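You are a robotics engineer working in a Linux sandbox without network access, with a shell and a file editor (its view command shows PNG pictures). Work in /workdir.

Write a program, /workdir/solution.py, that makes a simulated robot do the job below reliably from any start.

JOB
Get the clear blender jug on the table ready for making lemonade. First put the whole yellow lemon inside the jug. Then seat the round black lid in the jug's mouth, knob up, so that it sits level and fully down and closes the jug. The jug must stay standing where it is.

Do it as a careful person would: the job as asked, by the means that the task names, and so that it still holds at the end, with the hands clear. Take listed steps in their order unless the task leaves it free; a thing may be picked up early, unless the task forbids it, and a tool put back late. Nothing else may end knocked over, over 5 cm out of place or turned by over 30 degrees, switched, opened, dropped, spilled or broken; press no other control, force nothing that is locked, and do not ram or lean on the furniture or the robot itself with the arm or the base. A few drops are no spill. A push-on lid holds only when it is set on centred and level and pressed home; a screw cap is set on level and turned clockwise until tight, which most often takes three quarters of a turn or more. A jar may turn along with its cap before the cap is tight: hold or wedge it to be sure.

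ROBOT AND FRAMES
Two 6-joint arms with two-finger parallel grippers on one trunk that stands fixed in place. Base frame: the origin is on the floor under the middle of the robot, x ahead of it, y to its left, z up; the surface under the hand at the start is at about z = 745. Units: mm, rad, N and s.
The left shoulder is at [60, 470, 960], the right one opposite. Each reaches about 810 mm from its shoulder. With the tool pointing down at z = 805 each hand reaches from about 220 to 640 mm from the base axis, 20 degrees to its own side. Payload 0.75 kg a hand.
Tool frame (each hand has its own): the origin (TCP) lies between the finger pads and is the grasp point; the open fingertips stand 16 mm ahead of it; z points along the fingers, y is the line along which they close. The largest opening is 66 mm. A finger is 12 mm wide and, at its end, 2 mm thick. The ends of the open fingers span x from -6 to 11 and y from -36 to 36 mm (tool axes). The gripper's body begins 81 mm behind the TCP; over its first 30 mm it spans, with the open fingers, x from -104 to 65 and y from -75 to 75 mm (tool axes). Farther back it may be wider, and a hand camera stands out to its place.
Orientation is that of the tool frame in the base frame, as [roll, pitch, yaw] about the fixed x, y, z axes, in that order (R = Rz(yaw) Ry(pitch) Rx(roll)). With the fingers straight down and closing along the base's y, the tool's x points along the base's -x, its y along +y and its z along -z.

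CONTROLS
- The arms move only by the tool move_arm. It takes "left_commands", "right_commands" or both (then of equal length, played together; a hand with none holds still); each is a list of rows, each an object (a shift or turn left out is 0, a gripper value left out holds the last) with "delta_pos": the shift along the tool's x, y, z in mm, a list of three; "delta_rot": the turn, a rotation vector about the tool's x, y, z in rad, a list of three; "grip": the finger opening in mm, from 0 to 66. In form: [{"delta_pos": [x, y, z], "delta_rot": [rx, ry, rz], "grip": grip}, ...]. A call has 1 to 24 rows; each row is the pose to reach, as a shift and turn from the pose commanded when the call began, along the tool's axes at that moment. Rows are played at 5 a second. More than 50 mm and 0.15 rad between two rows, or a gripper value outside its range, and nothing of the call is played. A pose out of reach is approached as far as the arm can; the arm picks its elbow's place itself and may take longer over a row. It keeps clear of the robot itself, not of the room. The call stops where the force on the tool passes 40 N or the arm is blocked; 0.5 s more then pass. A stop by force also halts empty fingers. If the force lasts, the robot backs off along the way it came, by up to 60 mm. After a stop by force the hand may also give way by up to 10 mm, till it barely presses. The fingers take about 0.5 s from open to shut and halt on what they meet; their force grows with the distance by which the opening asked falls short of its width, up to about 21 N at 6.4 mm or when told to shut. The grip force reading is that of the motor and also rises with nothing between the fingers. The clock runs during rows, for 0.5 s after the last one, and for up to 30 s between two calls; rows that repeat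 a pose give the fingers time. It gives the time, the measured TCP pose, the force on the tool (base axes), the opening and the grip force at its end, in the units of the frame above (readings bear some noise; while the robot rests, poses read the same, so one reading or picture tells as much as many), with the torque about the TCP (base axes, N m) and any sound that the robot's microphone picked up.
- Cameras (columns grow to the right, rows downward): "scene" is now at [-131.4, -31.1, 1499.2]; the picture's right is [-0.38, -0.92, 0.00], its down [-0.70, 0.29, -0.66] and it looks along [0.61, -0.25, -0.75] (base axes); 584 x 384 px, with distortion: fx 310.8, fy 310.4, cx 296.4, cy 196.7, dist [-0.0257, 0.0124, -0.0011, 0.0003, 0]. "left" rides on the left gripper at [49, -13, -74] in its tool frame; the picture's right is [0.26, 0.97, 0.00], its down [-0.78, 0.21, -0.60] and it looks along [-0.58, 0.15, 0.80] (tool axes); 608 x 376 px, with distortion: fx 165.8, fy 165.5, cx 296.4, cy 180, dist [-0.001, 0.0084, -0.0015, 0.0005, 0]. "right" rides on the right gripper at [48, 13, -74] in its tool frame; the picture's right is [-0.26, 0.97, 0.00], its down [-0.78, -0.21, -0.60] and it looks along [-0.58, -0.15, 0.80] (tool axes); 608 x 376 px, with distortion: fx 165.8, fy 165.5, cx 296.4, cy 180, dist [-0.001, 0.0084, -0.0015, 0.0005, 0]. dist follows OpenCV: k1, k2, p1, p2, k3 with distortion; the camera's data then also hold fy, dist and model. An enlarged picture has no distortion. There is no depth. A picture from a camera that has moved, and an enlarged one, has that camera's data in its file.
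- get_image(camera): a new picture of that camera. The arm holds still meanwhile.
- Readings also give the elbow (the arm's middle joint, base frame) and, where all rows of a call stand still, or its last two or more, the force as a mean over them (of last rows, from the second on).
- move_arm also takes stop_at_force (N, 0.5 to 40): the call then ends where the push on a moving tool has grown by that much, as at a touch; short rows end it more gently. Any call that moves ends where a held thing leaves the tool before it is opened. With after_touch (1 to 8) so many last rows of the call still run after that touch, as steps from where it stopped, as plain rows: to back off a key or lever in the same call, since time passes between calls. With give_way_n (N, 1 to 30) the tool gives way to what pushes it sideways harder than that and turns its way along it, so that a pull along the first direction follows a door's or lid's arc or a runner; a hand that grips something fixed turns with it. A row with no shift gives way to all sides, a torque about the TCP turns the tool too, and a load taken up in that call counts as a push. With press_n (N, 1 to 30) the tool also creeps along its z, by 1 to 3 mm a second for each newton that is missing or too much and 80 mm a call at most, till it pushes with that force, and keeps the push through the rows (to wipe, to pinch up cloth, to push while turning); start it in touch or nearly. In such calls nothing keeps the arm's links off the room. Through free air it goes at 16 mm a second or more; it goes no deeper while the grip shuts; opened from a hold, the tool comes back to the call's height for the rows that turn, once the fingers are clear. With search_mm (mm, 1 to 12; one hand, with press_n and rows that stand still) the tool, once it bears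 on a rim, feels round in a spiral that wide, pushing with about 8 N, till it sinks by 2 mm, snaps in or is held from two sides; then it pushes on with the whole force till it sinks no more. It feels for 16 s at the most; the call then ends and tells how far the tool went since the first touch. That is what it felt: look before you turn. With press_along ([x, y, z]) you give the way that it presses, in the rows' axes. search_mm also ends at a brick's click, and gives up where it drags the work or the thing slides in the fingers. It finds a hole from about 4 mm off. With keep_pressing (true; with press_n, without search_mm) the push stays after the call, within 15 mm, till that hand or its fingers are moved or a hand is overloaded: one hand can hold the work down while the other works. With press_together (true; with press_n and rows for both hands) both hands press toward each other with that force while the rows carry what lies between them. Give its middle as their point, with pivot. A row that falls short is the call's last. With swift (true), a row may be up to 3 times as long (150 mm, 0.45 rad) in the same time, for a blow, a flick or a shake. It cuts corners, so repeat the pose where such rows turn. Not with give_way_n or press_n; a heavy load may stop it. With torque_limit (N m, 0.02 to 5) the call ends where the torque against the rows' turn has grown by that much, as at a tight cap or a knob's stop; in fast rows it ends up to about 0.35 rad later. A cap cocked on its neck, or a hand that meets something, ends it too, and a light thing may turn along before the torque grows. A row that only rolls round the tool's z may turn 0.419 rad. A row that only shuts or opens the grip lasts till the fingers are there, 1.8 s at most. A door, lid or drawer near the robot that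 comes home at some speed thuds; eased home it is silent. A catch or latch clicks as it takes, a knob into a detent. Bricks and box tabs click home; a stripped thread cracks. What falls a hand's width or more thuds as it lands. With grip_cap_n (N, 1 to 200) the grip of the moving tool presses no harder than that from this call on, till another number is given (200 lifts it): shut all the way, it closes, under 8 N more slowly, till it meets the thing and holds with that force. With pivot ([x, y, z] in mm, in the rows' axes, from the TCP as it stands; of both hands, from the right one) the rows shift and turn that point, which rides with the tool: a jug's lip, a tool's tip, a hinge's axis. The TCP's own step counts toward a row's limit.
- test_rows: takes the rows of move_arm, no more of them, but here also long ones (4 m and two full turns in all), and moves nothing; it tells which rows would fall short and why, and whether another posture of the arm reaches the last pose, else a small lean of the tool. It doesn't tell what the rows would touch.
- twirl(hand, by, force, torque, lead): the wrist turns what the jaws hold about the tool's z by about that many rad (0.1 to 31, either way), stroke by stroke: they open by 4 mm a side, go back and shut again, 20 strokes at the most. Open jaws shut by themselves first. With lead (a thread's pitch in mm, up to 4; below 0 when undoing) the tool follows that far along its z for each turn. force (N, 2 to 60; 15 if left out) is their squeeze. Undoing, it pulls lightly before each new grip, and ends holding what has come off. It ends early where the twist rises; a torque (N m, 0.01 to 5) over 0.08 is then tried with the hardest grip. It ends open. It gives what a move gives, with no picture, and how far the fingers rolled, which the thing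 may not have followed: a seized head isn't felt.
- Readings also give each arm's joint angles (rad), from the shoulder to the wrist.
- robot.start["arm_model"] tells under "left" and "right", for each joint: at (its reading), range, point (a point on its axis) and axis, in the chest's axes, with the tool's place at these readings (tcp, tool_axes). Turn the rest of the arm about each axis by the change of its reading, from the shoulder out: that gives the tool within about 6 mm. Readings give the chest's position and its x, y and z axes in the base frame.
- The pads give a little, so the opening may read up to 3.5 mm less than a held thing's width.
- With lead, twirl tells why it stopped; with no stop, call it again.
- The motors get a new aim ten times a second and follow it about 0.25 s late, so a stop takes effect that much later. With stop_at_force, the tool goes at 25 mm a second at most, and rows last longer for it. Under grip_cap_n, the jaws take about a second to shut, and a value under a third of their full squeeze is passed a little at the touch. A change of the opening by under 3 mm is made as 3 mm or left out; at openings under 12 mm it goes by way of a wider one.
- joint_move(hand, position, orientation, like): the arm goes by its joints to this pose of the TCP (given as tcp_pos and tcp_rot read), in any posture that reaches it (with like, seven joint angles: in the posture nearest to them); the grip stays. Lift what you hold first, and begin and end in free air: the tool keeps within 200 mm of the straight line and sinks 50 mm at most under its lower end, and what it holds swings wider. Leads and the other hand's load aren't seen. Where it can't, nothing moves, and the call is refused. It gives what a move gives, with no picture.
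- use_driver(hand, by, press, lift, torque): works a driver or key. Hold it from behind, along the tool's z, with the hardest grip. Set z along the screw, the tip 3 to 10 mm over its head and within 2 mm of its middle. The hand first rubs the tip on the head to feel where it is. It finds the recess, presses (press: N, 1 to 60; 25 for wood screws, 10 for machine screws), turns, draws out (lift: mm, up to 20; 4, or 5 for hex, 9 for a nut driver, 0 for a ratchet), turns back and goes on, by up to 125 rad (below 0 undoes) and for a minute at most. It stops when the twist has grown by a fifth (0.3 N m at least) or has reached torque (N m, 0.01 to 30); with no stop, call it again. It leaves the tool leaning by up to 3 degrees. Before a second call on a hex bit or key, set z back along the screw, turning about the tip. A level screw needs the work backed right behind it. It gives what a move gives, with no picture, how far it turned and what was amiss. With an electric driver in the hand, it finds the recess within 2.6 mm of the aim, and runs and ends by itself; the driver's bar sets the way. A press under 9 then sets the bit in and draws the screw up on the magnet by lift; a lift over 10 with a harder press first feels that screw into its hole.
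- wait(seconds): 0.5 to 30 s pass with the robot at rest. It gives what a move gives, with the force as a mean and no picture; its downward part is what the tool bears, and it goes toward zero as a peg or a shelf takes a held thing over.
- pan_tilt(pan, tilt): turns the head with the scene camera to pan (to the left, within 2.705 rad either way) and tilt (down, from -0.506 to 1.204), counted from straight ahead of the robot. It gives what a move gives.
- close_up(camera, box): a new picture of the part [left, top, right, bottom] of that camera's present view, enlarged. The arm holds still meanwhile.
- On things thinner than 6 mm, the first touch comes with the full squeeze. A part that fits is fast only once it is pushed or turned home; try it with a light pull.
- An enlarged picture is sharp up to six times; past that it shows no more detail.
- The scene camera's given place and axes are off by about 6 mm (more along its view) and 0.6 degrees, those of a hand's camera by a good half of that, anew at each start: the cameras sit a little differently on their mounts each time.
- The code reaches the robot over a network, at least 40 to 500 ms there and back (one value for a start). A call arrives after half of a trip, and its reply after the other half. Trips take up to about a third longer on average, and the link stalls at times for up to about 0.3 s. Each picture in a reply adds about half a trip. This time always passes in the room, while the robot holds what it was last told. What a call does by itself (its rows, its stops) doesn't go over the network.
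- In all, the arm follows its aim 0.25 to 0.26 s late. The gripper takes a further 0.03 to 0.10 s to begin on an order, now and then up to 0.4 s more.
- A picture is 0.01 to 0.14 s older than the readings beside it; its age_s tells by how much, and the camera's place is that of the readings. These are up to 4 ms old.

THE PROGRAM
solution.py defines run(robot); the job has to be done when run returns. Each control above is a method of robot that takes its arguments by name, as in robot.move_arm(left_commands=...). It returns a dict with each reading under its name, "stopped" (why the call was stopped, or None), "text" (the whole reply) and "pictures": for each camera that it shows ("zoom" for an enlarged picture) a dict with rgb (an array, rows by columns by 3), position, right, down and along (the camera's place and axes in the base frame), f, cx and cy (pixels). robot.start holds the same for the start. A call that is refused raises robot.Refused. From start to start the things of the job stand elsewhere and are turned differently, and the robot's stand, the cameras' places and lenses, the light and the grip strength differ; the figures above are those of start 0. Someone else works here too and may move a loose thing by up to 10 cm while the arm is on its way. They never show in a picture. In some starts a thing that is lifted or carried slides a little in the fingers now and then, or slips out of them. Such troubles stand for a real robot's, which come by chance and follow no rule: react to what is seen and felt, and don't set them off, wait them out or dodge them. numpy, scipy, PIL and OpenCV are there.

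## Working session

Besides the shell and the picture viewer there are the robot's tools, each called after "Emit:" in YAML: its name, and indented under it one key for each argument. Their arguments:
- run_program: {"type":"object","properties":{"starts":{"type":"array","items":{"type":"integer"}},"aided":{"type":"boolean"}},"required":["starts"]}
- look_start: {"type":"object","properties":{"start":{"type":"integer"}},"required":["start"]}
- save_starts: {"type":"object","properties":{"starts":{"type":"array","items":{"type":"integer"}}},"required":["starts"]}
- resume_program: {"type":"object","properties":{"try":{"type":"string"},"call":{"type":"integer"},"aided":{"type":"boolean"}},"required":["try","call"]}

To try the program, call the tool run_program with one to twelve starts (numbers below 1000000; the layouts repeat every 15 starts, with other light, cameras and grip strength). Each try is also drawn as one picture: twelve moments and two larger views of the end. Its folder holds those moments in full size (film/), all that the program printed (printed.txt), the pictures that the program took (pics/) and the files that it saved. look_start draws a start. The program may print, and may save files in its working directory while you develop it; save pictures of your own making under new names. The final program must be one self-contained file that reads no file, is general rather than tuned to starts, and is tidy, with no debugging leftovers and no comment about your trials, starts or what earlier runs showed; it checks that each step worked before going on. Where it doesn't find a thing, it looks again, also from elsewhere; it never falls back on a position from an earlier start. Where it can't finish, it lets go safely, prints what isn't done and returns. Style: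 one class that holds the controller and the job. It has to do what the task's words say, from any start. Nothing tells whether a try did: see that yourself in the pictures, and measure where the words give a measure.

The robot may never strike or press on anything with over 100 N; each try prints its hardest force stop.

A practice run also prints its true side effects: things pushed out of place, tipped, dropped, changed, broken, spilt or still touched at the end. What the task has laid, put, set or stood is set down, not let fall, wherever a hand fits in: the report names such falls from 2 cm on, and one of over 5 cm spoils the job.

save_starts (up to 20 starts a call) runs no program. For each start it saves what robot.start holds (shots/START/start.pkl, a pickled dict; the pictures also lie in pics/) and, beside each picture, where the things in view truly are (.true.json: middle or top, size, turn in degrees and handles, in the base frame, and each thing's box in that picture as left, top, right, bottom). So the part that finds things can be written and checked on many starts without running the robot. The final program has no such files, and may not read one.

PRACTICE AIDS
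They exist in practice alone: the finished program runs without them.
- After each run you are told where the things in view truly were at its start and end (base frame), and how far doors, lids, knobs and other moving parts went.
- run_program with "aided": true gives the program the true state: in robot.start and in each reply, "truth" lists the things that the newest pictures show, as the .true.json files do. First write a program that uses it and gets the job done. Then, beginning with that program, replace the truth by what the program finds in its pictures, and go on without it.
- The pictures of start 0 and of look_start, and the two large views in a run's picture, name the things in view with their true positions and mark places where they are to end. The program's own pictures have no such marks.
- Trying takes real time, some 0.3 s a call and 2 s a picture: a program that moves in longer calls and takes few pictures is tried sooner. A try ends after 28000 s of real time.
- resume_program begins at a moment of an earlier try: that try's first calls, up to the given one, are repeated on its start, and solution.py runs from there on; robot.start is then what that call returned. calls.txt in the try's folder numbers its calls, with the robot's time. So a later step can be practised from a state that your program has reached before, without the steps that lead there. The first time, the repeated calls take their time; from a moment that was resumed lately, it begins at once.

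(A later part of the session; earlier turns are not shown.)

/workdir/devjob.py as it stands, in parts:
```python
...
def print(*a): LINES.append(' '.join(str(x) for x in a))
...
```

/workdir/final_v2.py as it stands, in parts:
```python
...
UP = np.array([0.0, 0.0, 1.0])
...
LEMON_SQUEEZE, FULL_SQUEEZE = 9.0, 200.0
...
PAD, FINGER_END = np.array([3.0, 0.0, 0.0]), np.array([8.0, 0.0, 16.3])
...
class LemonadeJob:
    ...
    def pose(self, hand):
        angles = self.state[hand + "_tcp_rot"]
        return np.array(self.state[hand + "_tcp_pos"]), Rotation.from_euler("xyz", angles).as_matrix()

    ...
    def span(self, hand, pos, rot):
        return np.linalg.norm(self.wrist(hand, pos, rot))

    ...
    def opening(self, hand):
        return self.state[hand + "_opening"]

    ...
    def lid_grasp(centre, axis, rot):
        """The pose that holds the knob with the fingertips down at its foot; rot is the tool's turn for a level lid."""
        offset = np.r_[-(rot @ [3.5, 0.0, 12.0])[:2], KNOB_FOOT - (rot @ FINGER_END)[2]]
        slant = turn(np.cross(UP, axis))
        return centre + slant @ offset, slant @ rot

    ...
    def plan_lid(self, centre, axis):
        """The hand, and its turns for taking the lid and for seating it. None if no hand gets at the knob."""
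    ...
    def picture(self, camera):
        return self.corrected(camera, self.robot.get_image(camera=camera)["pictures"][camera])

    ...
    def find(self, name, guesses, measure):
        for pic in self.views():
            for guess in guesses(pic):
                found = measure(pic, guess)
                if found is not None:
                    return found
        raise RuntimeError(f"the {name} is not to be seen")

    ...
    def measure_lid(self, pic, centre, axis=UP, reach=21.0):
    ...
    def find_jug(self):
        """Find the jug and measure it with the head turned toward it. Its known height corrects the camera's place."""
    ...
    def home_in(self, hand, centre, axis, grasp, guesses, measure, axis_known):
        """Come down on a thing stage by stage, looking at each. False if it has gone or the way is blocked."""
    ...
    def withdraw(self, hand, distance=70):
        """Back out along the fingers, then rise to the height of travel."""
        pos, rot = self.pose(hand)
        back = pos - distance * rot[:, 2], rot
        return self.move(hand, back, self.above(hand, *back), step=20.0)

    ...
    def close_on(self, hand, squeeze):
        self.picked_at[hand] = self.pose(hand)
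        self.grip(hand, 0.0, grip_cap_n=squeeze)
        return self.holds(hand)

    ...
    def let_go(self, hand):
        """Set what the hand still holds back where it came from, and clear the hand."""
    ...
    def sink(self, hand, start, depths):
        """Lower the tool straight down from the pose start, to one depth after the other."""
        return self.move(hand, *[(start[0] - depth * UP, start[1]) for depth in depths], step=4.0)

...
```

View /tmp/s204.png

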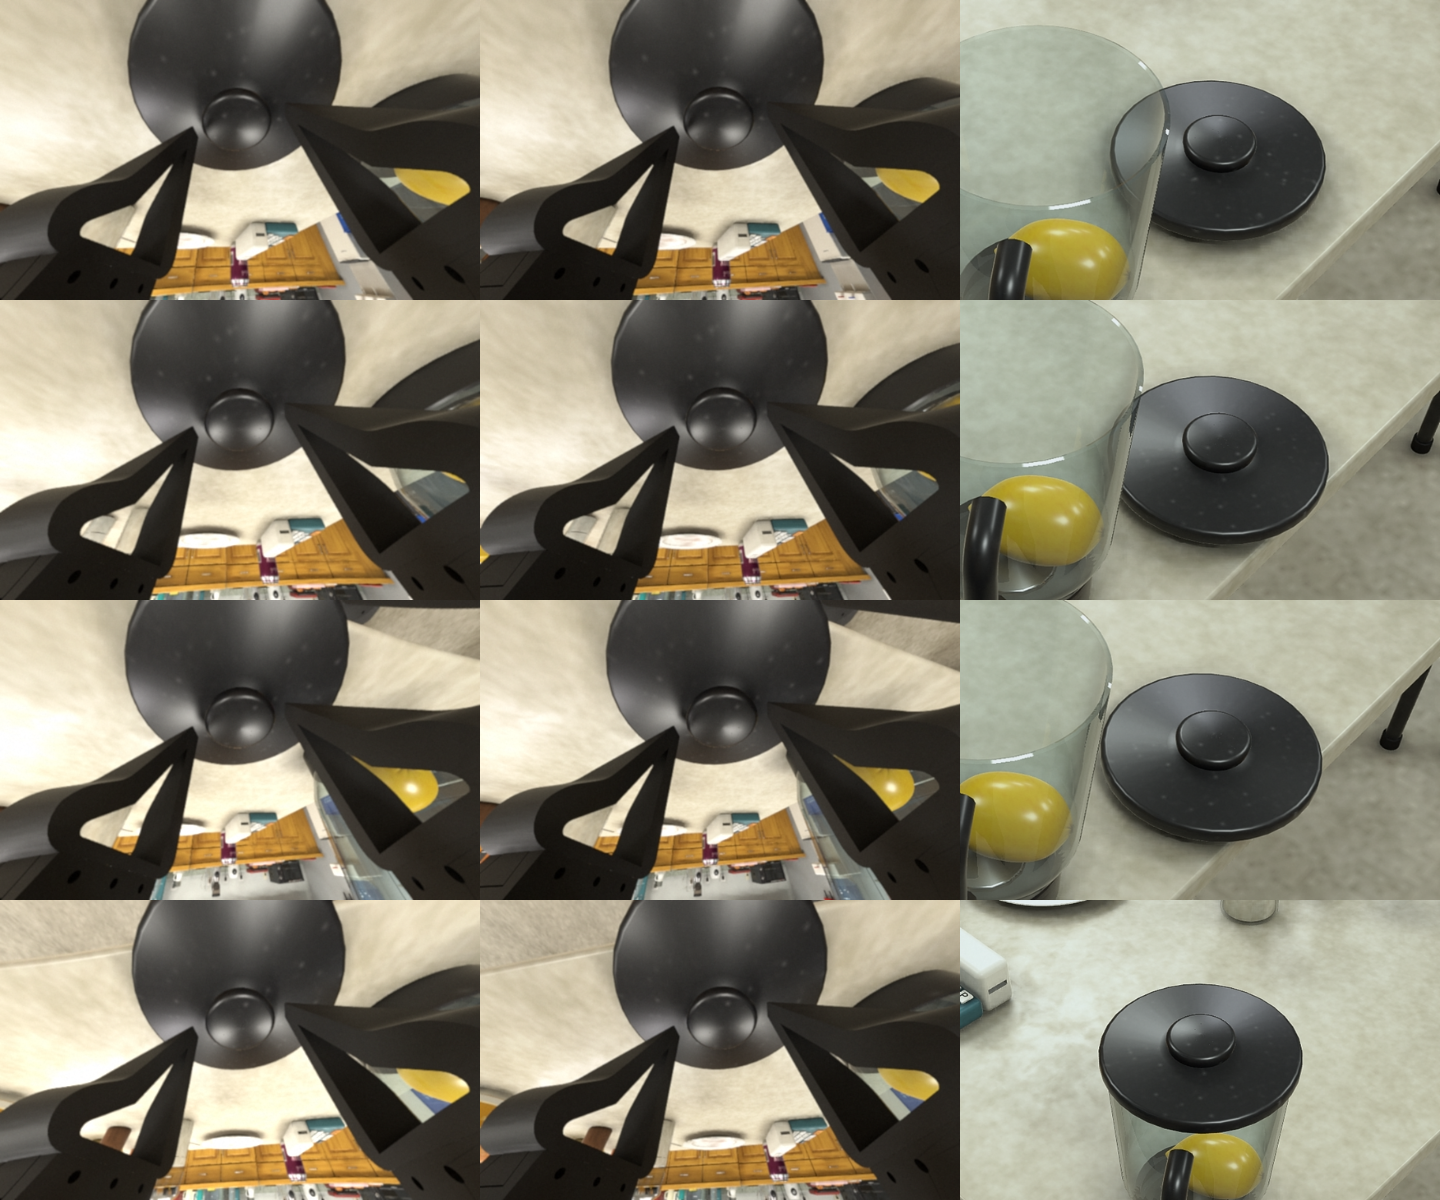

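```bash
cd /workdir && cat devjob.py; echo ------; cat dev.py | head -60; echo -----; grep -n -i -E "left the|leaves|slip" runs/*/printed.txt | head -30
```

```text
import sys; sys.path[:0]=['/workdir','/workdir/src']
from dev import Rec, pickle
import job as J
from job import *
np.set_printoptions(suppress=True,linewidth=220,precision=1)
FITS=[]
LINES=[]
_print=print
def print(*a): LINES.append(' '.join(str(x) for x in a))
_fit=J.fit
def fit2(pic,image,model,centre,axis,spread,spans):
    r=_fit(pic,image,model,centre,axis,spread,spans)
    FITS.append(dict(n=len(REC[0].log)-1,pic=pic,model=model.__name__,c0=centre,a0=axis,spread=spread,spans=spans,res=r))
    return r
J.fit=fit2
REC=[None]
def fmt(x):
    if isinstance(x,np.ndarray): return (np.array2string(x,precision=3 if np.abs(x).max()<=1.01 else 1) if x.size<=3 else 'R')
    if isinstance(x,(tuple,list)): return '('+' '.join(fmt(y) for y in x)+')'
    if isinstance(x,dict): return x.get('camera','pic')
    if isinstance(x,float): return '%.2f'%x
    return '' if callable(x) else str(x)
def trace(cls,names):
    for n in names:
        if not hasattr(cls,n): continue
        def mk(n,f):
            def g(s,*a,**k):
                k0=len(FITS); r=f(s,*a,**k)
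                ex=''
                if n.startswith(('measure','mouth_','calib')): ex=' match '+('%.2f'%max(x['res'][2] for x in FITS[k0:]) if n!='measure_jug' and FITS[k0:] else ' '.join('%.2f'%x['res'][2] for x in FITS[k0:]))
                if n=='calibrate':
                    if k0==len(FITS): return r
                    ex+=fmt(s.mount_error[a[0]][0])
                nm={'measure_lemon':'lemon','measure_lid':'blender lid','measure_jug':'blender jug','close_on':None}.get(n)
                T=REC[0].T.get(nm)
                if T: ex+=f" TRUE {T['centre']} y{T['yaw']} t{T['tilt']}"
                if n in('sink','centre_lid','see_held','seat_lid','is_seated') and 'blender lid' in REC[0].T:
                    if n=='sink': REC[0].get_image(camera='scene')
                    t=REC[0].T['blender lid']; j=REC[0].T['blender jug']
                    ex+=f" REL {np.array(t['centre'])-true_mouth(REC[0])} tilt {t['tilt']} jug {true_mouth(REC[0])[:2]} t{j['tilt']}"
                    if n=='is_seated': ex+=f" seen {a[0]-s.seat()} {fmt(a[1]-s.jug_axis)}"
                    else: ex+=f" tcp {s.pose(a[0])[0]} F {s.state[a[0]+'_contact_force']}"
                    if n=='sink': ex+=f" err {s.pose(a[0])[0]-a[1][0]+a[2][-1]*UP}"
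                if n=='see_held' and r is not None and a[1].__name__!='x':
                    R_=REC[0]; nm='lemon' if s.pose(a[0]) and 'lemon' in LINES[-1] else 'blender lid'
                    if nm in R_.T: ex+=f" SEEN {r[0]-s.mouth} REL {np.array(R_.T[nm]['centre'])-true_mouth(R_)}"
                if n in('close_on','withdraw','let_go'): ex+=f" op {s.opening(a[0])} at {s.pose(a[0])[0]}"
                print(f"[{len(REC[0].log)-1}] {n} {fmt(a[:1])} -> {fmt(r)}{ex}")
                return r
            return g
        setattr(cls,n,mk(n,getattr(cls,n)))
_play=LemonadeJob.play
def play(s,hand,poses,**k):
    r=_play(s,hand,poses,**k)
    if not r: print('   STOP',s.state['stopped'][:90],s.pose(hand)[0])
    if 'heard' in s.state['text']: print('   HEARD',s.state['text'].split('heard')[1][:40].strip())
    return r
LemonadeJob.play=play
trace(LemonadeJob,[n for n in dir(LemonadeJob) if n.startswith(('measure','plan_l','pick_','mouth_'))]+['draw_lid_nearer','calibrate','lemon_in_jug','home_in','close_on','withdraw','let_go','lower_lemon','see_held','seat_lid','is_seated','centre_lid','sink'])
def wrap(robot,body):
    r=Rec(robot); REC[0]=r
    try: body(LemonadeJob(r),r)
    finally:
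        open('trace.txt','w').write('\n'.join(LINES)+'\n'); r.save(); pickle.dump(FITS,open('fits.pkl','wb'))
def truth(r,n):
    r.get_image(camera='scene'); t=r.T[n]; return t
def true_mouth(r):
    j=r.T['blender jug']; return np.r_[np.array(j['centre'][:2])-25*level(np.radians(j['yaw']))[:2],950]
def resumed(robot,tryname):
    """make robot.start look like a fresh start"""
    s=dict(pickle.load(open(f'/workdir/runs/{tryname}/log.pkl','rb'))[0]); s.update(robot.wait(seconds=0.5)); s.update(robot.get_image(camera='scene'))
    class P:
        start=s; Refused=robot.Refused
        def __getattr__(self,n): return getattr(robot,n)
    return P()
_follow=LemonadeJob.follow
VERB=[False]
def follow(s,hand,goal,step):
    r=_follow(s,hand,goal,step)
    if VERB[0]: print('   follow',goal[0],'->',s.pose(hand)[0],'span %.0f'%s.span(hand,*s.pose(hand)),'bend %.2f'%s.joints_for(hand,*s.pose(hand))[4],'F',s.state[hand+'_contact_force'])
    return r
LemonadeJob.follow=follow
------
import numpy as np, cv2, pickle
from scipy.spatial.transform import Rotation as Rot
def project(pic,P):
    P=np.atleast_2d(P)-pic['position']
    x=P@pic['right'];y=P@pic['down'];z=P@pic['along']
    x=x/z;y=y/z
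    d=pic.get('dist')
    if d is not None:
        r2=x*x+y*y;k=1+d[0]*r2+d[1]*r2**2+d[4]*r2**3
        x,y=x*k+2*d[2]*x*y+d[3]*(r2+2*x*x),y*k+d[2]*(r2+2*y*y)+2*d[3]*x*y
    return np.c_[pic['cx']+pic['f']*x,pic['cy']+pic.get('fy',pic['f'])*y]
SH={'left':np.array([60,470,960.]),'right':np.array([60,-470,960.])}
def ori(h,p,tilt,spin=0):
    d=np.array(p)-SH[h]; yaw=np.arctan2(d[1],d[0])
    return Rot.from_euler('ZYZ',[yaw,-np.radians(tilt),np.radians(spin)]).as_matrix()@np.diag([-1.,1,-1])
def reach(h,p,R): return np.linalg.norm(np.array(p)-200*R[:,2]-SH[h])
class C:
    def __init__(s,robot):
        s.r=robot; s.last=robot.start; s.log=[]; s.T={}
        s.note(robot.start,'start')
        s.cmd={h:s.pose(h) for h in('left','right')}
    def note(s,r,tag):
        for t in r.get('truth') or []: s.T[t['name']]=t
        if 'left_tcp_pos' in r: s.last=r
        r=dict(r); r['tag']=tag; r['T']={k:v for k,v in s.T.items()}; r['state']={k:v for k,v in s.last.items() if k not in('pictures','truth','arm_model')}
        s.log.append(r); return r
    def pose(s,h):
        return np.array(s.last[h+'_tcp_pos']),Rot.from_euler('xyz',s.last[h+'_tcp_rot']).as_matrix()
    def go(s,h,p,R,grip=None,step=25,hold=0,**kw):
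        p0,R0=s.cmd[h]
        d=R0.T@(np.array(p)-p0); w=Rot.from_matrix(R0.T@R).as_rotvec()
        n=int(max(1,np.ceil(np.linalg.norm(d)/step),np.ceil(np.linalg.norm(w)/.13)))
        rows=[dict(delta_pos=list(d*min(i,n)/n),delta_rot=list(w*min(i,n)/n)) for i in range(1,n+1+hold)]
        if grip is not None:
            for r in rows: r['grip']=grip
        s.note(s.r.move_arm(**{h+'_commands':rows},**kw),'go')
        s.cmd[h]=(np.array(p,float),R)
        s.show(h,'go')
    def show(s,h,tag):
        p,R=s.cmd[h];q,Q=s.pose(h)
        print(tag,h,np.round(p),'reach',round(reach(h,p,R)),'err',np.round(q-p,1),np.round(np.degrees(Rot.from_matrix(Q@R.T).as_rotvec()),1),'F',s.last[h+'_contact_force'],'op',s.last[h+'_opening'],s.last[h+'_finger_force'],s.last['stopped'],[l for l in s.last['text'].split('\n') if not l.startswith(('left','right','chest','head','clock'))])
    def wait(s,h,t):
        s.note(s.r.wait(seconds=t),'wait'); s.show(h,'wait')
    def img(s,cam,tag=''):
        return s.note(s.r.get_image(camera=cam),tag)['pictures'][cam]
    def zoom(s,cam,box,tag=''):
        return s.note(s.r.close_up(camera=cam,box=[float(b) for b in box]),tag+':'+cam)['pictures']['zoom']
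    def zoomat(s,cam,P,rad,tag=''):
        pic=s.img(cam,tag); u=project(pic,P)[0]; w=rad*pic['f']/np.linalg.norm(np.array(P)-pic['position'])
        H,W=pic['rgb'].shape[:2]
        return s.zoom(cam,[max(0,u[0]-w*W/H),max(0,u[1]-w),min(W,u[0]+w*W/H),min(H,u[1]+w)],tag)
    def save(s): pickle.dump(s.log,open('log.pkl','wb'))
class Kin:
    def __init__(s,m,chest=(0,0,960)):
        s.at=np.array(m['at']);s.pt=np.array(m['point'])+chest;s.ax=np.array(m['axis']);s.tcp=np.array(m['tcp'])+chest;s.R=np.array(m['tool_axes']).T
        s.J=[0,1,3,4,5,6]
    def fk(s,q):
        R=np.eye(3);t=np.zeros(3);P=[];A=[]
        for j,a in zip(s.J,q):
            P.append(R@s.pt[j]+t);A.append(R@s.ax[j])
-----
runs/006_start3/printed.txt:30:right [ 554.8 -196.1 1020. ] err [  12.4    6.1 -131.5] [-0.4  0.2  0. ] stopped in row 6 (right hand): the held thing left the tool; the commanded pose is now the measured one 0.0
```

```bash
cd /workdir && cat > solution.py <<'E'
import sys; sys.path[:0]=['/workdir']
import numpy as np
import final_v2 as J
_play=J.LemonadeJob.play
def play(s,hand,poses,grip=None,**k):
    r=_play(s,hand,poses,grip,**k)
    st=s.state
    if st['stopped'] or grip==0 or st[hand+'_opening']<63:
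        extra=[l for l in st['text'].split('\n') if not l.startswith(('left','right','chest','head','clock'))]
        print(st['clock'],hand,np.round(s.pose(hand)[0]),'grip',grip,'op',st[hand+'_opening'],'ff',st[hand+'_finger_force'],'F',st[hand+'_contact_force'],extra)
    return r
J.LemonadeJob.play=play
def run(robot): J.run(robot)
E
```

```text
(no output)
```

Emit:
run_program:
  starts: [204,209,208]

```text
start 204: the program ran to its end; ended at 286 s after 237 calls; force stops 0; side effects: none; picture: runs/020_start204/film.png
truly, at the start (base frame, mm): lemon middle [524.0, 163.0, 773.0], turned -90.0 degrees; blender jug middle [359.0, -20.0, 848.0], turned 169.0 degrees; blender lid middle [552.0, -197.0, 764.0], turned -63.0 degrees
truly, at the end (base frame, mm): lemon middle [392.0, -40.0, 804.0], turned -110.0 degrees; blender jug middle [359.0, -20.0, 848.0], turned 169.0 degrees; blender lid middle [382.0, -26.0, 957.0], turned -46.0 degrees
truly, parts that move: label maker print key slides from 0 (shut) to 2 (open) mm: -0 at the start, -0 to -0 on the way, -0 at the end; label maker l key slides from 0 (shut) to 2 (open) mm: -0 at the start, -0 to -0 on the way, -0 at the end; label maker p key slides from 0 (shut) to 2 (open) mm: -0 at the start, -0 to -0 on the way, -0 at the end; label maker m key slides from 0 (shut) to 2 (open) mm: -0 at the start, -0 to -0 on the way, -0 at the end; label maker k key slides from 0 (shut) to 2 (open) mm: -0 at the start, -0 to -0 on the way, -0 at the end; label maker o key slides from 0 (shut) to 2 (open) mm: -0 at the start, -0 to -0 on the way, -0 at the end; label maker n key slides from 0 (shut) to 2 (open) mm: -0 at the start, -0 to -0 on the way, -0 at the end; label maker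 j key slides from 0 (shut) to 2 (open) mm: -0 at the start, -0 to -0 on the way, -0 at the end
right hand): the held thing left the tool; the commanded pose is now the measured one']
221.1 right [ 542. -204.  795.] grip 0.0 op 49.8 ff 27.4 F [-6.8, -2.9, 2.4] []
223.0 right [ 535. -213.  857.] grip None op 49.8 ff 27.3 F [-1.4, 0.1, -10.2] []
225.9 right [ 520. -223. 1028.] grip None op 49.8 ff 27.2 F [11.6, 4.9, -1.1] []
229.1 right [ 368.  -53. 1031.] grip None op 49.6 ff 25.9 F [-14.4, -21.0, -10.3] []
233.1 right [ 380.  -26. 1026.] grip None op 49.6 ff 26.1 F [-18.6, -23.8, -12.7] []
234.4 right [ 381.  -27. 1026.] grip None op 49.6 ff 25.8 F [-6.0, -6.8, -2.3] []
235.8 right [ 381.  -27. 1022.] grip None op 49.6 ff 26.0 F [8.0, 10.6, 7.2] []
237.1 right [ 382.  -29. 1026.] grip None op 49.6 ff 26.1 F [-18.8, -24.0, -12.2] []
238.4 right [ 382.  -28. 1025.] grip None op 49.6 ff 24.9 F [-7.8, -9.5, -2.0] []
239.8 right [ 383.  -27. 1023.] grip None op 49.6 ff 26.1 F [10.5, 12.5, -0.3] []
242.0 right [ 383.  -26. 1012.] grip None op 49.6 ff 26.8 F [21.6, 26.9, 8.4] []
243.4 right [ 383.  -26. 1012.] grip None op 49.6 ff 25.8 F [13.5, 18.5, 2.4] []
244.7 right [ 382.  -26. 1014.] grip None op 49.6 ff 26.2 F [15.8, 20.7, 3.2] []
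246.0 right [ 382.  -27. 1012.] grip None op 49.6 ff 25.4 F [7.5, 13.0, 6.5] []
247.4 right [ 382.  -27. 1012.] grip None op 49.6 ff 25.8 F [6.1, 7.6, 3.2] []
248.7 right [ 382.  -29. 1018.] grip None op 49.6 ff 26.1 F [-18.1, -22.6, -11.5] []
250.8 right [ 383.  -28. 1017.] grip None op 49.6 ff 25.6 F [-9.8, -11.0, -3.4] []
252.1 right [ 383.  -27. 1015.] grip None op 49.6 ff 25.6 F [-9.4, -11.9, -2.4] []
253.4 right [ 384.  -26. 1011.] grip None op 49.6 ff 25.9 F [20.7, 25.0, 7.4] []
254.8 right [ 384.  -27. 1012.] grip None op 49.6 ff 25.7 F [21.3, 26.4, 6.7] []
256.2 right [ 383.  -28. 1012.] grip None op 49.6 ff 26.0 F [17.5, 20.8, 4.5] []
257.5 right [ 383.  -28. 1012.] grip None op 49.6 ff 25.9 F [16.2, 19.7, 4.1] []
259.5 right [ 383.  -28. 1011.] grip None op 49.6 ff 26.3 F [21.1, 26.5, 7.2] []
261.1 right [ 383.  -27. 1006.] grip None op 49.6 ff 25.7 F [20.0, 24.9, 6.2] []
262.6 right [ 383.  -27. 1000.] grip None op 49.6 ff 25.8 F [20.6, 26.4, 6.2] []
264.1 right [383. -27. 994.] grip None op 49.6 ff 26.1 F [20.4, 26.1, 5.7] []
265.7 right [383. -27. 992.] grip None op 49.6 ff 25.5 F [18.5, 25.3, 6.2] []
268.1 right [383. -28. 991.] grip None op 49.6 ff 25.9 F [15.8, 21.2, 9.7] []
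269.9 right [382. -28. 992.] grip None op 49.6 ff 26.0 F [-10.5, -12.9, -7.2] []
Done: the lemon is in the jug and the lid is seated.

start 209: the program ran to its end; ended at 350 s after 315 calls; force stops 0; side effects: none; picture: runs/020_start209/film.png
truly, at the start (base frame, mm): lemon middle [577.0, 55.0, 773.0], turned 66.0 degrees; blender jug middle [368.0, -55.0, 848.0], turned 121.0 degrees; blender lid middle [613.0, -235.0, 764.0], turned -81.0 degrees
truly, at the end (base frame, mm): lemon middle [383.0, -93.0, 807.0], turned -90.0 degrees; blender jug middle [368.0, -55.0, 848.0], turned 121.0 degrees; blender lid middle [379.0, -76.0, 957.0], turned -109.0 degrees
truly, parts that move: label maker p key slides from 0 (shut) to 2 (open) mm: -0 at the start, -0 to -0 on the way, -0 at the end; label maker l key slides from 0 (shut) to 2 (open) mm: -0 at the start, -0 to -0 on the way, -0 at the end; label maker o key slides from 0 (shut) to 2 (open) mm: -0 at the start, -0 to -0 on the way, -0 at the end; label maker print key slides from 0 (shut) to 2 (open) mm: -0 at the start, -0 to -0 on the way, -0 at the end; label maker k key slides from 0 (shut) to 2 (open) mm: -0 at the start, -0 to -0 on the way, -0 at the end; label maker i key slides from 0 (shut) to 2 (open) mm: -0 at the start, -0 to -0 on the way, -0 at the end; label maker u key slides from 0 (shut) to 2 (open) mm: -0 at the start, -0 to -0 on the way, -0 at the end; label maker space key slides from 0 (shut) to 2 (open) mm: -0 at the start, -0 to -0 on the way, -0 at the end
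9 F [-13.2, -4.3, 3.9] []
162.4 right [ 586. -247.  857.] grip None op 49.4 ff 32.8 F [18.3, 7.4, -5.9] []
164.2 right [ 572. -253.  918.] grip None op 0.0 ff 25.3 F [8.7, 3.1, 2.5] ['stopped in row 4 (right hand): the held thing left the tool; the commanded pose is now the measured one']
211.8 right [ 582. -248.  793.] grip 0.0 op 49.4 ff 33.0 F [-9.0, -4.9, 2.7] []
213.7 right [ 574. -249.  857.] grip None op 49.4 ff 33.0 F [20.9, 7.4, -5.3] []
216.5 right [ 539. -264. 1024.] grip None op 49.4 ff 33.2 F [0.6, 0.9, -8.7] []
218.9 right [ 446. -158. 1031.] grip None op 0.0 ff 25.8 F [1.8, 1.7, 1.6] ['heard: thud', 'stopped in row 6 (right hand): the held thing left the tool; the commanded pose is now the measured one']
261.4 right [ 476. -192.  793.] grip 0.0 op 49.7 ff 33.4 F [-12.7, -5.3, 3.9] []
263.2 right [ 480. -224.  852.] grip None op 49.7 ff 33.7 F [15.6, 6.2, -7.4] []
265.4 right [ 478. -226.  949.] grip None op 0.0 ff 25.4 F [-2.5, -0.7, -0.5] ['heard: thud', 'stopped in row 6 (right hand): the held thing left the tool; the commanded pose is now the measured one']
307.5 right [ 468. -230.  793.] grip 0.0 op 50.8 ff 32.7 F [0.8, 0.2, 7.1] []
309.3 right [ 460. -234.  855.] grip None op 50.8 ff 33.2 F [-0.4, 0.2, -9.5] []
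312.1 right [ 464. -235. 1026.] grip None op 50.5 ff 31.9 F [7.3, 3.5, -3.8] []
314.8 right [ 375.  -84. 1031.] grip None op 50.0 ff 30.7 F [-13.7, -16.9, -9.5] []
318.0 right [ 378.  -82. 1015.] grip None op 50.0 ff 30.2 F [2.0, 1.8, 5.3] []
319.3 right [ 378.  -82. 1011.] grip None op 50.0 ff 30.5 F [-1.3, -1.2, 2.6] []
320.5 right [ 378.  -82. 1010.] grip None op 50.0 ff 30.1 F [1.5, 2.4, 4.4] []
321.8 right [ 378.  -83. 1008.] grip None op 50.0 ff 30.4 F [2.4, 2.9, 3.9] []
323.0 right [ 378.  -83. 1007.] grip None op 50.0 ff 30.2 F [-5.2, -4.8, -0.5] []
324.2 right [ 378.  -83. 1006.] grip None op 50.0 ff 30.7 F [-13.3, -16.4, -7.5] []
325.9 right [ 378.  -82. 1006.] grip None op 50.0 ff 30.8 F [-4.4, -4.0, 0.5] []
327.3 right [ 379.  -81. 1002.] grip None op 50.0 ff 29.9 F [1.1, 0.2, 4.9] []
328.8 right [378. -82. 994.] grip None op 50.0 ff 30.3 F [4.2, 5.1, 5.2] []
330.0 right [378. -82. 989.] grip None op 50.0 ff 30.2 F [3.9, 4.6, 4.6] []
331.4 right [378. -82. 987.] grip None op 50.0 ff 30.5 F [8.3, 10.3, 13.4] []
333.5 right [378. -82. 986.] grip None op 50.0 ff 30.1 F [8.9, 10.3, 16.4] []
334.9 right [378. -82. 987.] grip None op 50.0 ff 30.6 F [-9.2, -12.3, -5.4] []
Done: the lemon is in the jug and the lid is seated.

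start 208: the program ran to its end; ended at 185 s after 149 calls; force stops 0; side effects: none; picture: runs/020_start208/film.png
truly, at the start (base frame, mm): lemon middle [368.0, -12.0, 773.0], turned 46.0 degrees; blender jug middle [373.0, -171.0, 848.0], turned -15.0 degrees; blender lid middle [658.0, -159.0, 764.0], turned 82.0 degrees; empty cherry can middle [430.0, 450.0, 806.0], turned -40.0 degrees; label maker clear key middle [338.0, 355.0, 774.0], slid to -0.0 (shut 0.0, open 2.0); label maker a key middle [382.0, 365.0, 774.0], slid to -0.0 (shut 0.0, open 2.0); label maker q key middle [402.0, 375.0, 774.0], slid to -0.0 (shut 0.0, open 2.0); label maker z key middle [362.0, 345.0, 774.0], slid to -0.0 (shut 0.0, open 2.0); label maker s key middle [382.0, 345.0, 774.0], slid to -0.0 (shut 0.0, open 2.0); label maker w key middle [402.0, 355.0, 774.0], slid to -0.0 (shut 0.0, open 2.0); label maker x key middle [362.0, 325.0, 774.0], slid to -0.0 (shut 0.0, open 2.0); label maker d key middle [382.0, 325.0, 774.0], slid to -0.0 (shut 0.0, open 2.0); label maker e key middle [402.0, 335.0, 774.0], slid to -0.0 (shut 0.0, open 2.0); label maker c key middle [362.0, 305.0, 774.0], slid to -0.0 (shut 0.0, open 2.0); label maker f key middle [382.0, 305.0, 774.0], slid to -0.0 (shut 0.0, open 2.0); label maker r key middle [402.0, 315.0, 774.0], slid to -0.0 (shut 0.0, open 2.0)
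truly, at the end (base frame, mm): lemon middle [349.0, -191.0, 803.0], turned 17.0 degrees; blender jug middle [373.0, -171.0, 848.0], turned -15.0 degrees; blender lid middle [349.0, -162.0, 957.0], turned 99.0 degrees; empty cherry can middle [430.0, 450.0, 806.0], turned -40.0 degrees; label maker clear key middle [338.0, 355.0, 774.0], slid to -0.0 (shut 0.0, open 2.0); label maker a key middle [382.0, 365.0, 774.0], slid to -0.0 (shut 0.0, open 2.0); label maker q key middle [402.0, 375.0, 774.0], slid to -0.0 (shut 0.0, open 2.0); label maker z key middle [362.0, 345.0, 774.0], slid to -0.0 (shut 0.0, open 2.0); label maker s key middle [382.0, 345.0, 774.0], slid to -0.0 (shut 0.0, open 2.0); label maker w key middle [402.0, 355.0, 774.0], slid to -0.0 (shut 0.0, open 2.0); label maker x key middle [362.0, 325.0, 774.0], slid to -0.0 (shut 0.0, open 2.0); label maker e key middle [402.0, 335.0, 774.0], slid to -0.0 (shut 0.0, open 2.0); label maker d key middle [382.0, 325.0, 774.0], slid to -0.0 (shut 0.0, open 2.0); label maker c key middle [362.0, 305.0, 774.0], slid to -0.0 (shut 0.0, open 2.0); label maker r key middle [402.0, 315.0, 774.0], slid to -0.0 (shut 0.0, open 2.0); label maker f key middle [382.0, 305.0, 774.0], slid to -0.0 (shut 0.0, open 2.0)
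truly, parts that move: label maker clear key slides from 0 (shut) to 2 (open) mm: -0 at the start, -0 to -0 on the way, -0 at the end; label maker a key slides from 0 (shut) to 2 (open) mm: -0 at the start, -0 to -0 on the way, -0 at the end; label maker q key slides from 0 (shut) to 2 (open) mm: -0 at the start, -0 to -0 on the way, -0 at the end; label maker z key slides from 0 (shut) to 2 (open) mm: -0 at the start, -0 to -0 on the way, -0 at the end; label maker s key slides from 0 (shut) to 2 (open) mm: -0 at the start, -0 to -0 on the way, -0 at the end; label maker w key slides from 0 (shut) to 2 (open) mm: -0 at the start, -0 to -0 on the way, -0 at the end; label maker x key slides from 0 (shut) to 2 (open) mm: -0 at the start, -0 to -0 on the way, -0 at the end; label maker d key slides from 0 (shut) to 2 (open) mm: -0 at the start, -0 to -0 on the way, -0 at the end
-1. 776.] grip 0.0 op 54.0 ff 7.5 F [1.4, 4.0, 5.8] []
49.7 right [356.  -5. 836.] grip None op 54.0 ff 7.6 F [5.6, 9.5, -7.5] []
52.9 right [ 332.  -40. 1025.] grip None op 54.0 ff 7.4 F [-0.9, -1.8, -10.7] []
55.2 right [ 343. -153. 1035.] grip None op 54.0 ff 7.4 F [12.2, 16.1, 5.2] []
57.8 right [ 342. -154. 1015.] grip None op 54.0 ff 7.4 F [12.4, 14.1, 4.4] []
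59.2 right [ 341. -155. 1012.] grip None op 54.0 ff 7.6 F [-0.8, 0.2, 1.6] []
63.0 right [ 346. -156. 1005.] grip None op 54.0 ff 7.6 F [1.7, 1.9, 7.0] []
64.4 right [ 347. -156. 1000.] grip None op 54.0 ff 7.5 F [-6.9, -5.9, -3.0] []
67.0 right [ 347. -157.  979.] grip None op 54.0 ff 7.7 F [0.9, 2.2, 5.8] []
69.3 right [ 346. -158.  929.] grip None op 54.0 ff 7.9 F [1.7, 2.1, 5.8] []
128.6 right [ 653. -161.  800.] grip 0.0 op 50.4 ff 27.2 F [-22.6, -11.9, 2.3] []
130.5 right [ 621. -181.  854.] grip None op 50.4 ff 27.6 F [23.1, 12.3, -4.5] []
133.5 right [ 609. -190. 1025.] grip None op 50.4 ff 26.7 F [-1.3, -0.5, -9.0] []
136.9 right [ 350. -166. 1036.] grip None op 50.4 ff 26.7 F [11.4, 10.8, 3.1] []
140.8 right [ 341. -162. 1027.] grip None op 50.4 ff 27.2 F [11.1, 9.9, 2.7] []
142.1 right [ 339. -160. 1027.] grip None op 50.4 ff 27.2 F [11.1, 9.8, 3.4] []
143.5 right [ 338. -161. 1026.] grip None op 50.4 ff 27.0 F [9.1, 11.7, 4.0] []
144.9 right [ 339. -161. 1026.] grip None op 50.4 ff 27.0 F [8.7, 11.8, 2.9] []
147.2 right [ 338. -162. 1016.] grip None op 50.4 ff 27.0 F [-0.8, 1.7, 6.7] []
148.6 right [ 339. -163. 1013.] grip None op 50.4 ff 26.6 F [-4.6, -2.5, 0.7] []
150.0 right [ 340. -164. 1010.] grip None op 50.4 ff 26.8 F [-3.9, -3.6, 0.1] []
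151.4 right [ 339. -163. 1011.] grip None op 50.4 ff 26.5 F [3.0, 5.1, -6.2] []
152.8 right [ 339. -164. 1011.] grip None op 50.4 ff 27.1 F [2.8, 2.7, -7.5] []
154.2 right [ 340. -163. 1012.] grip None op 50.4 ff 27.7 F [2.0, 0.5, -8.1] []
156.3 right [ 341. -161. 1014.] grip None op 50.4 ff 27.4 F [-1.6, -0.5, 3.8] []
158.1 right [ 340. -162. 1009.] grip None op 50.4 ff 26.6 F [-1.1, -2.8, 0.6] []
159.8 right [ 340. -161. 1002.] grip None op 50.4 ff 26.6 F [1.4, 1.7, 6.5] []
161.6 right [ 340. -161.  996.] grip None op 50.4 ff 27.2 F [-0.5, 0.6, 4.6] []
163.2 right [ 340. -162.  991.] grip None op 50.1 ff 26.5 F [1.7, 0.7, 10.7] []
165.8 right [ 342. -161.  992.] grip None op 50.1 ff 26.7 F [2.6, 4.5, 17.4] []
167.7 right [ 342. -162.  992.] grip None op 50.1 ff 26.5 F [3.6, 4.8, 5.4] []
Done: the lemon is in the jug and the lid is seated.
```

```bash
cd /workdir && cp final_v2.py solution.py; for s in 204 209; do echo == $s; cut -c1-200 runs/020_start$s/printed.txt | grep -B3 -E "stopped|heard" ; done
```

```text
== 204
66.4 left [387. -26. 940.] grip None op 53.8 ff 7.2 F [2.1, -3.2, 4.7] []
123.3 right [ 554. -200.  797.] grip 0.0 op 50.4 ff 27.1 F [-10.5, -6.3, 2.8] []
125.2 right [ 547. -207.  858.] grip None op 50.4 ff 26.8 F [-2.4, -0.2, -9.7] []
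126.9 right [ 541. -211.  901.] grip None op 0.0 ff 18.6 F [5.1, 3.1, 2.1] ['stopped in row 3 (right hand): the held thing left the tool; the commanded pose is now the measured one']
172.6 right [ 546. -209.  796.] grip 0.0 op 50.1 ff 27.4 F [-12.5, -6.1, 3.1] []
174.7 right [ 542. -214.  863.] grip None op 0.0 ff 20.3 F [12.6, 6.4, 2.1] ['stopped in row 5 (right hand): the held thing left the tool; the commanded pose is now the measured one']
== 209
64.2 left [391. -67. 993.] grip None op 54.8 ff 5.8 F [4.0, -4.5, 5.3] []
66.0 left [390. -66. 964.] grip None op 54.8 ff 6.2 F [3.8, -3.2, 4.9] []
115.6 right [ 612. -237.  793.] grip 0.0 op 49.4 ff 33.1 F [-11.0, -5.0, 4.4] []
117.8 right [ 596. -242.  858.] grip None op 0.0 ff 25.6 F [5.1, 2.2, 1.8] ['stopped in row 6 (right hand): the held thing left the tool; the commanded pose is now the measured one']
160.6 right [ 596. -242.  793.] grip 0.0 op 49.4 ff 32.9 F [-13.2, -4.3, 3.9] []
162.4 right [ 586. -247.  857.] grip None op 49.4 ff 32.8 F [18.3, 7.4, -5.9] []
164.2 right [ 572. -253.  918.] grip None op 0.0 ff 25.3 F [8.7, 3.1, 2.5] ['stopped in row 4 (right hand): the held thing left the tool; the commanded pose is now the measured one']
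211.8 right [ 582. -248.  793.] grip 0.0 op 49.4 ff 33.0 F [-9.0, -4.9, 2.7] []
213.7 right [ 574. -249.  857.] grip None op 49.4 ff 33.0 F [20.9, 7.4, -5.3] []
216.5 right [ 539. -264. 1024.] grip None op 49.4 ff 33.2 F [0.6, 0.9, -8.7] []
218.9 right [ 446. -158. 1031.] grip None op 0.0 ff 25.8 F [1.8, 1.7, 1.6] ['heard: thud', 'stopped in row 6 (right hand): the held thing left the tool; the commanded pose is now the measured one']
261.4 right [ 476. -192.  793.] grip 0.0 op 49.7 ff 33.4 F [-12.7, -5.3, 3.9] []
263.2 right [ 480. -224.  852.] grip None op 49.7 ff 33.7 F [15.6, 6.2, -7.4] []
265.4 right [ 478. -226.  949.] grip None op 0.0 ff 25.4 F [-2.5, -0.7, -0.5] ['heard: thud', 'stopped in row 6 (right hand): the held thing left the tool; the commanded pose is now the measured one']
```

```bash
cd /workdir && cat > solution.py <<'E'
import sys; sys.path[:0]=['/workdir']
import numpy as np
import final_v2 as J
from final_v2 import *
np.set_printoptions(suppress=True,precision=1,linewidth=200)
def run(robot):
    s=LemonadeJob(robot)
    s.find_jug()
    for _ in range(3):
        lid=s.find("lid",lid_guesses,s.measure_lid)
        plan=s.plan_lid(lid[0],UP)
        if plan is None: print('no plan'); return
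        hand,rot,_=plan
        if s.home_in(hand,lid[0],UP,lambda c,a:s.lid_grasp(c,a,rot),lid_guesses,s.measure_lid,True): break
        s.let_go(hand)
    print(hand,'tilt %.0f'%np.degrees(np.arccos(-rot[2,2])),'span %.0f'%s.span(hand,*s.pose(hand)))
    def look(tag):
        pos,r=s.pose(hand)
        seen=s.measure_lid(s.picture(hand),pos+r@s.hold[0],r@s.hold[1],8.0)
        if seen is None: print(tag,'unseen'); return
        c,a=r.T@(seen[0]-pos),r.T@seen[1]
        tips=[(FINGER_END+[0,y,0]-c)@a for y in (-s.opening(hand)/2,s.opening(hand)/2)]
        print(tag,'tcp',pos,'lid in tool',c,'tips over level',np.array(tips),'F',s.state[hand+'_contact_force'],'op',s.opening(hand))
    look('at grasp')
    start=s.pose(hand)
    for d in (2,4,6,8,11):
        s.sink(hand,start,(d,)); look(f'down {d}')
    s.close_on(hand,FULL_SQUEEZE); look('closed')
    s.withdraw(hand,30); look('lifted')
    s.let_go(hand)
E
```

```text
(no output)
```

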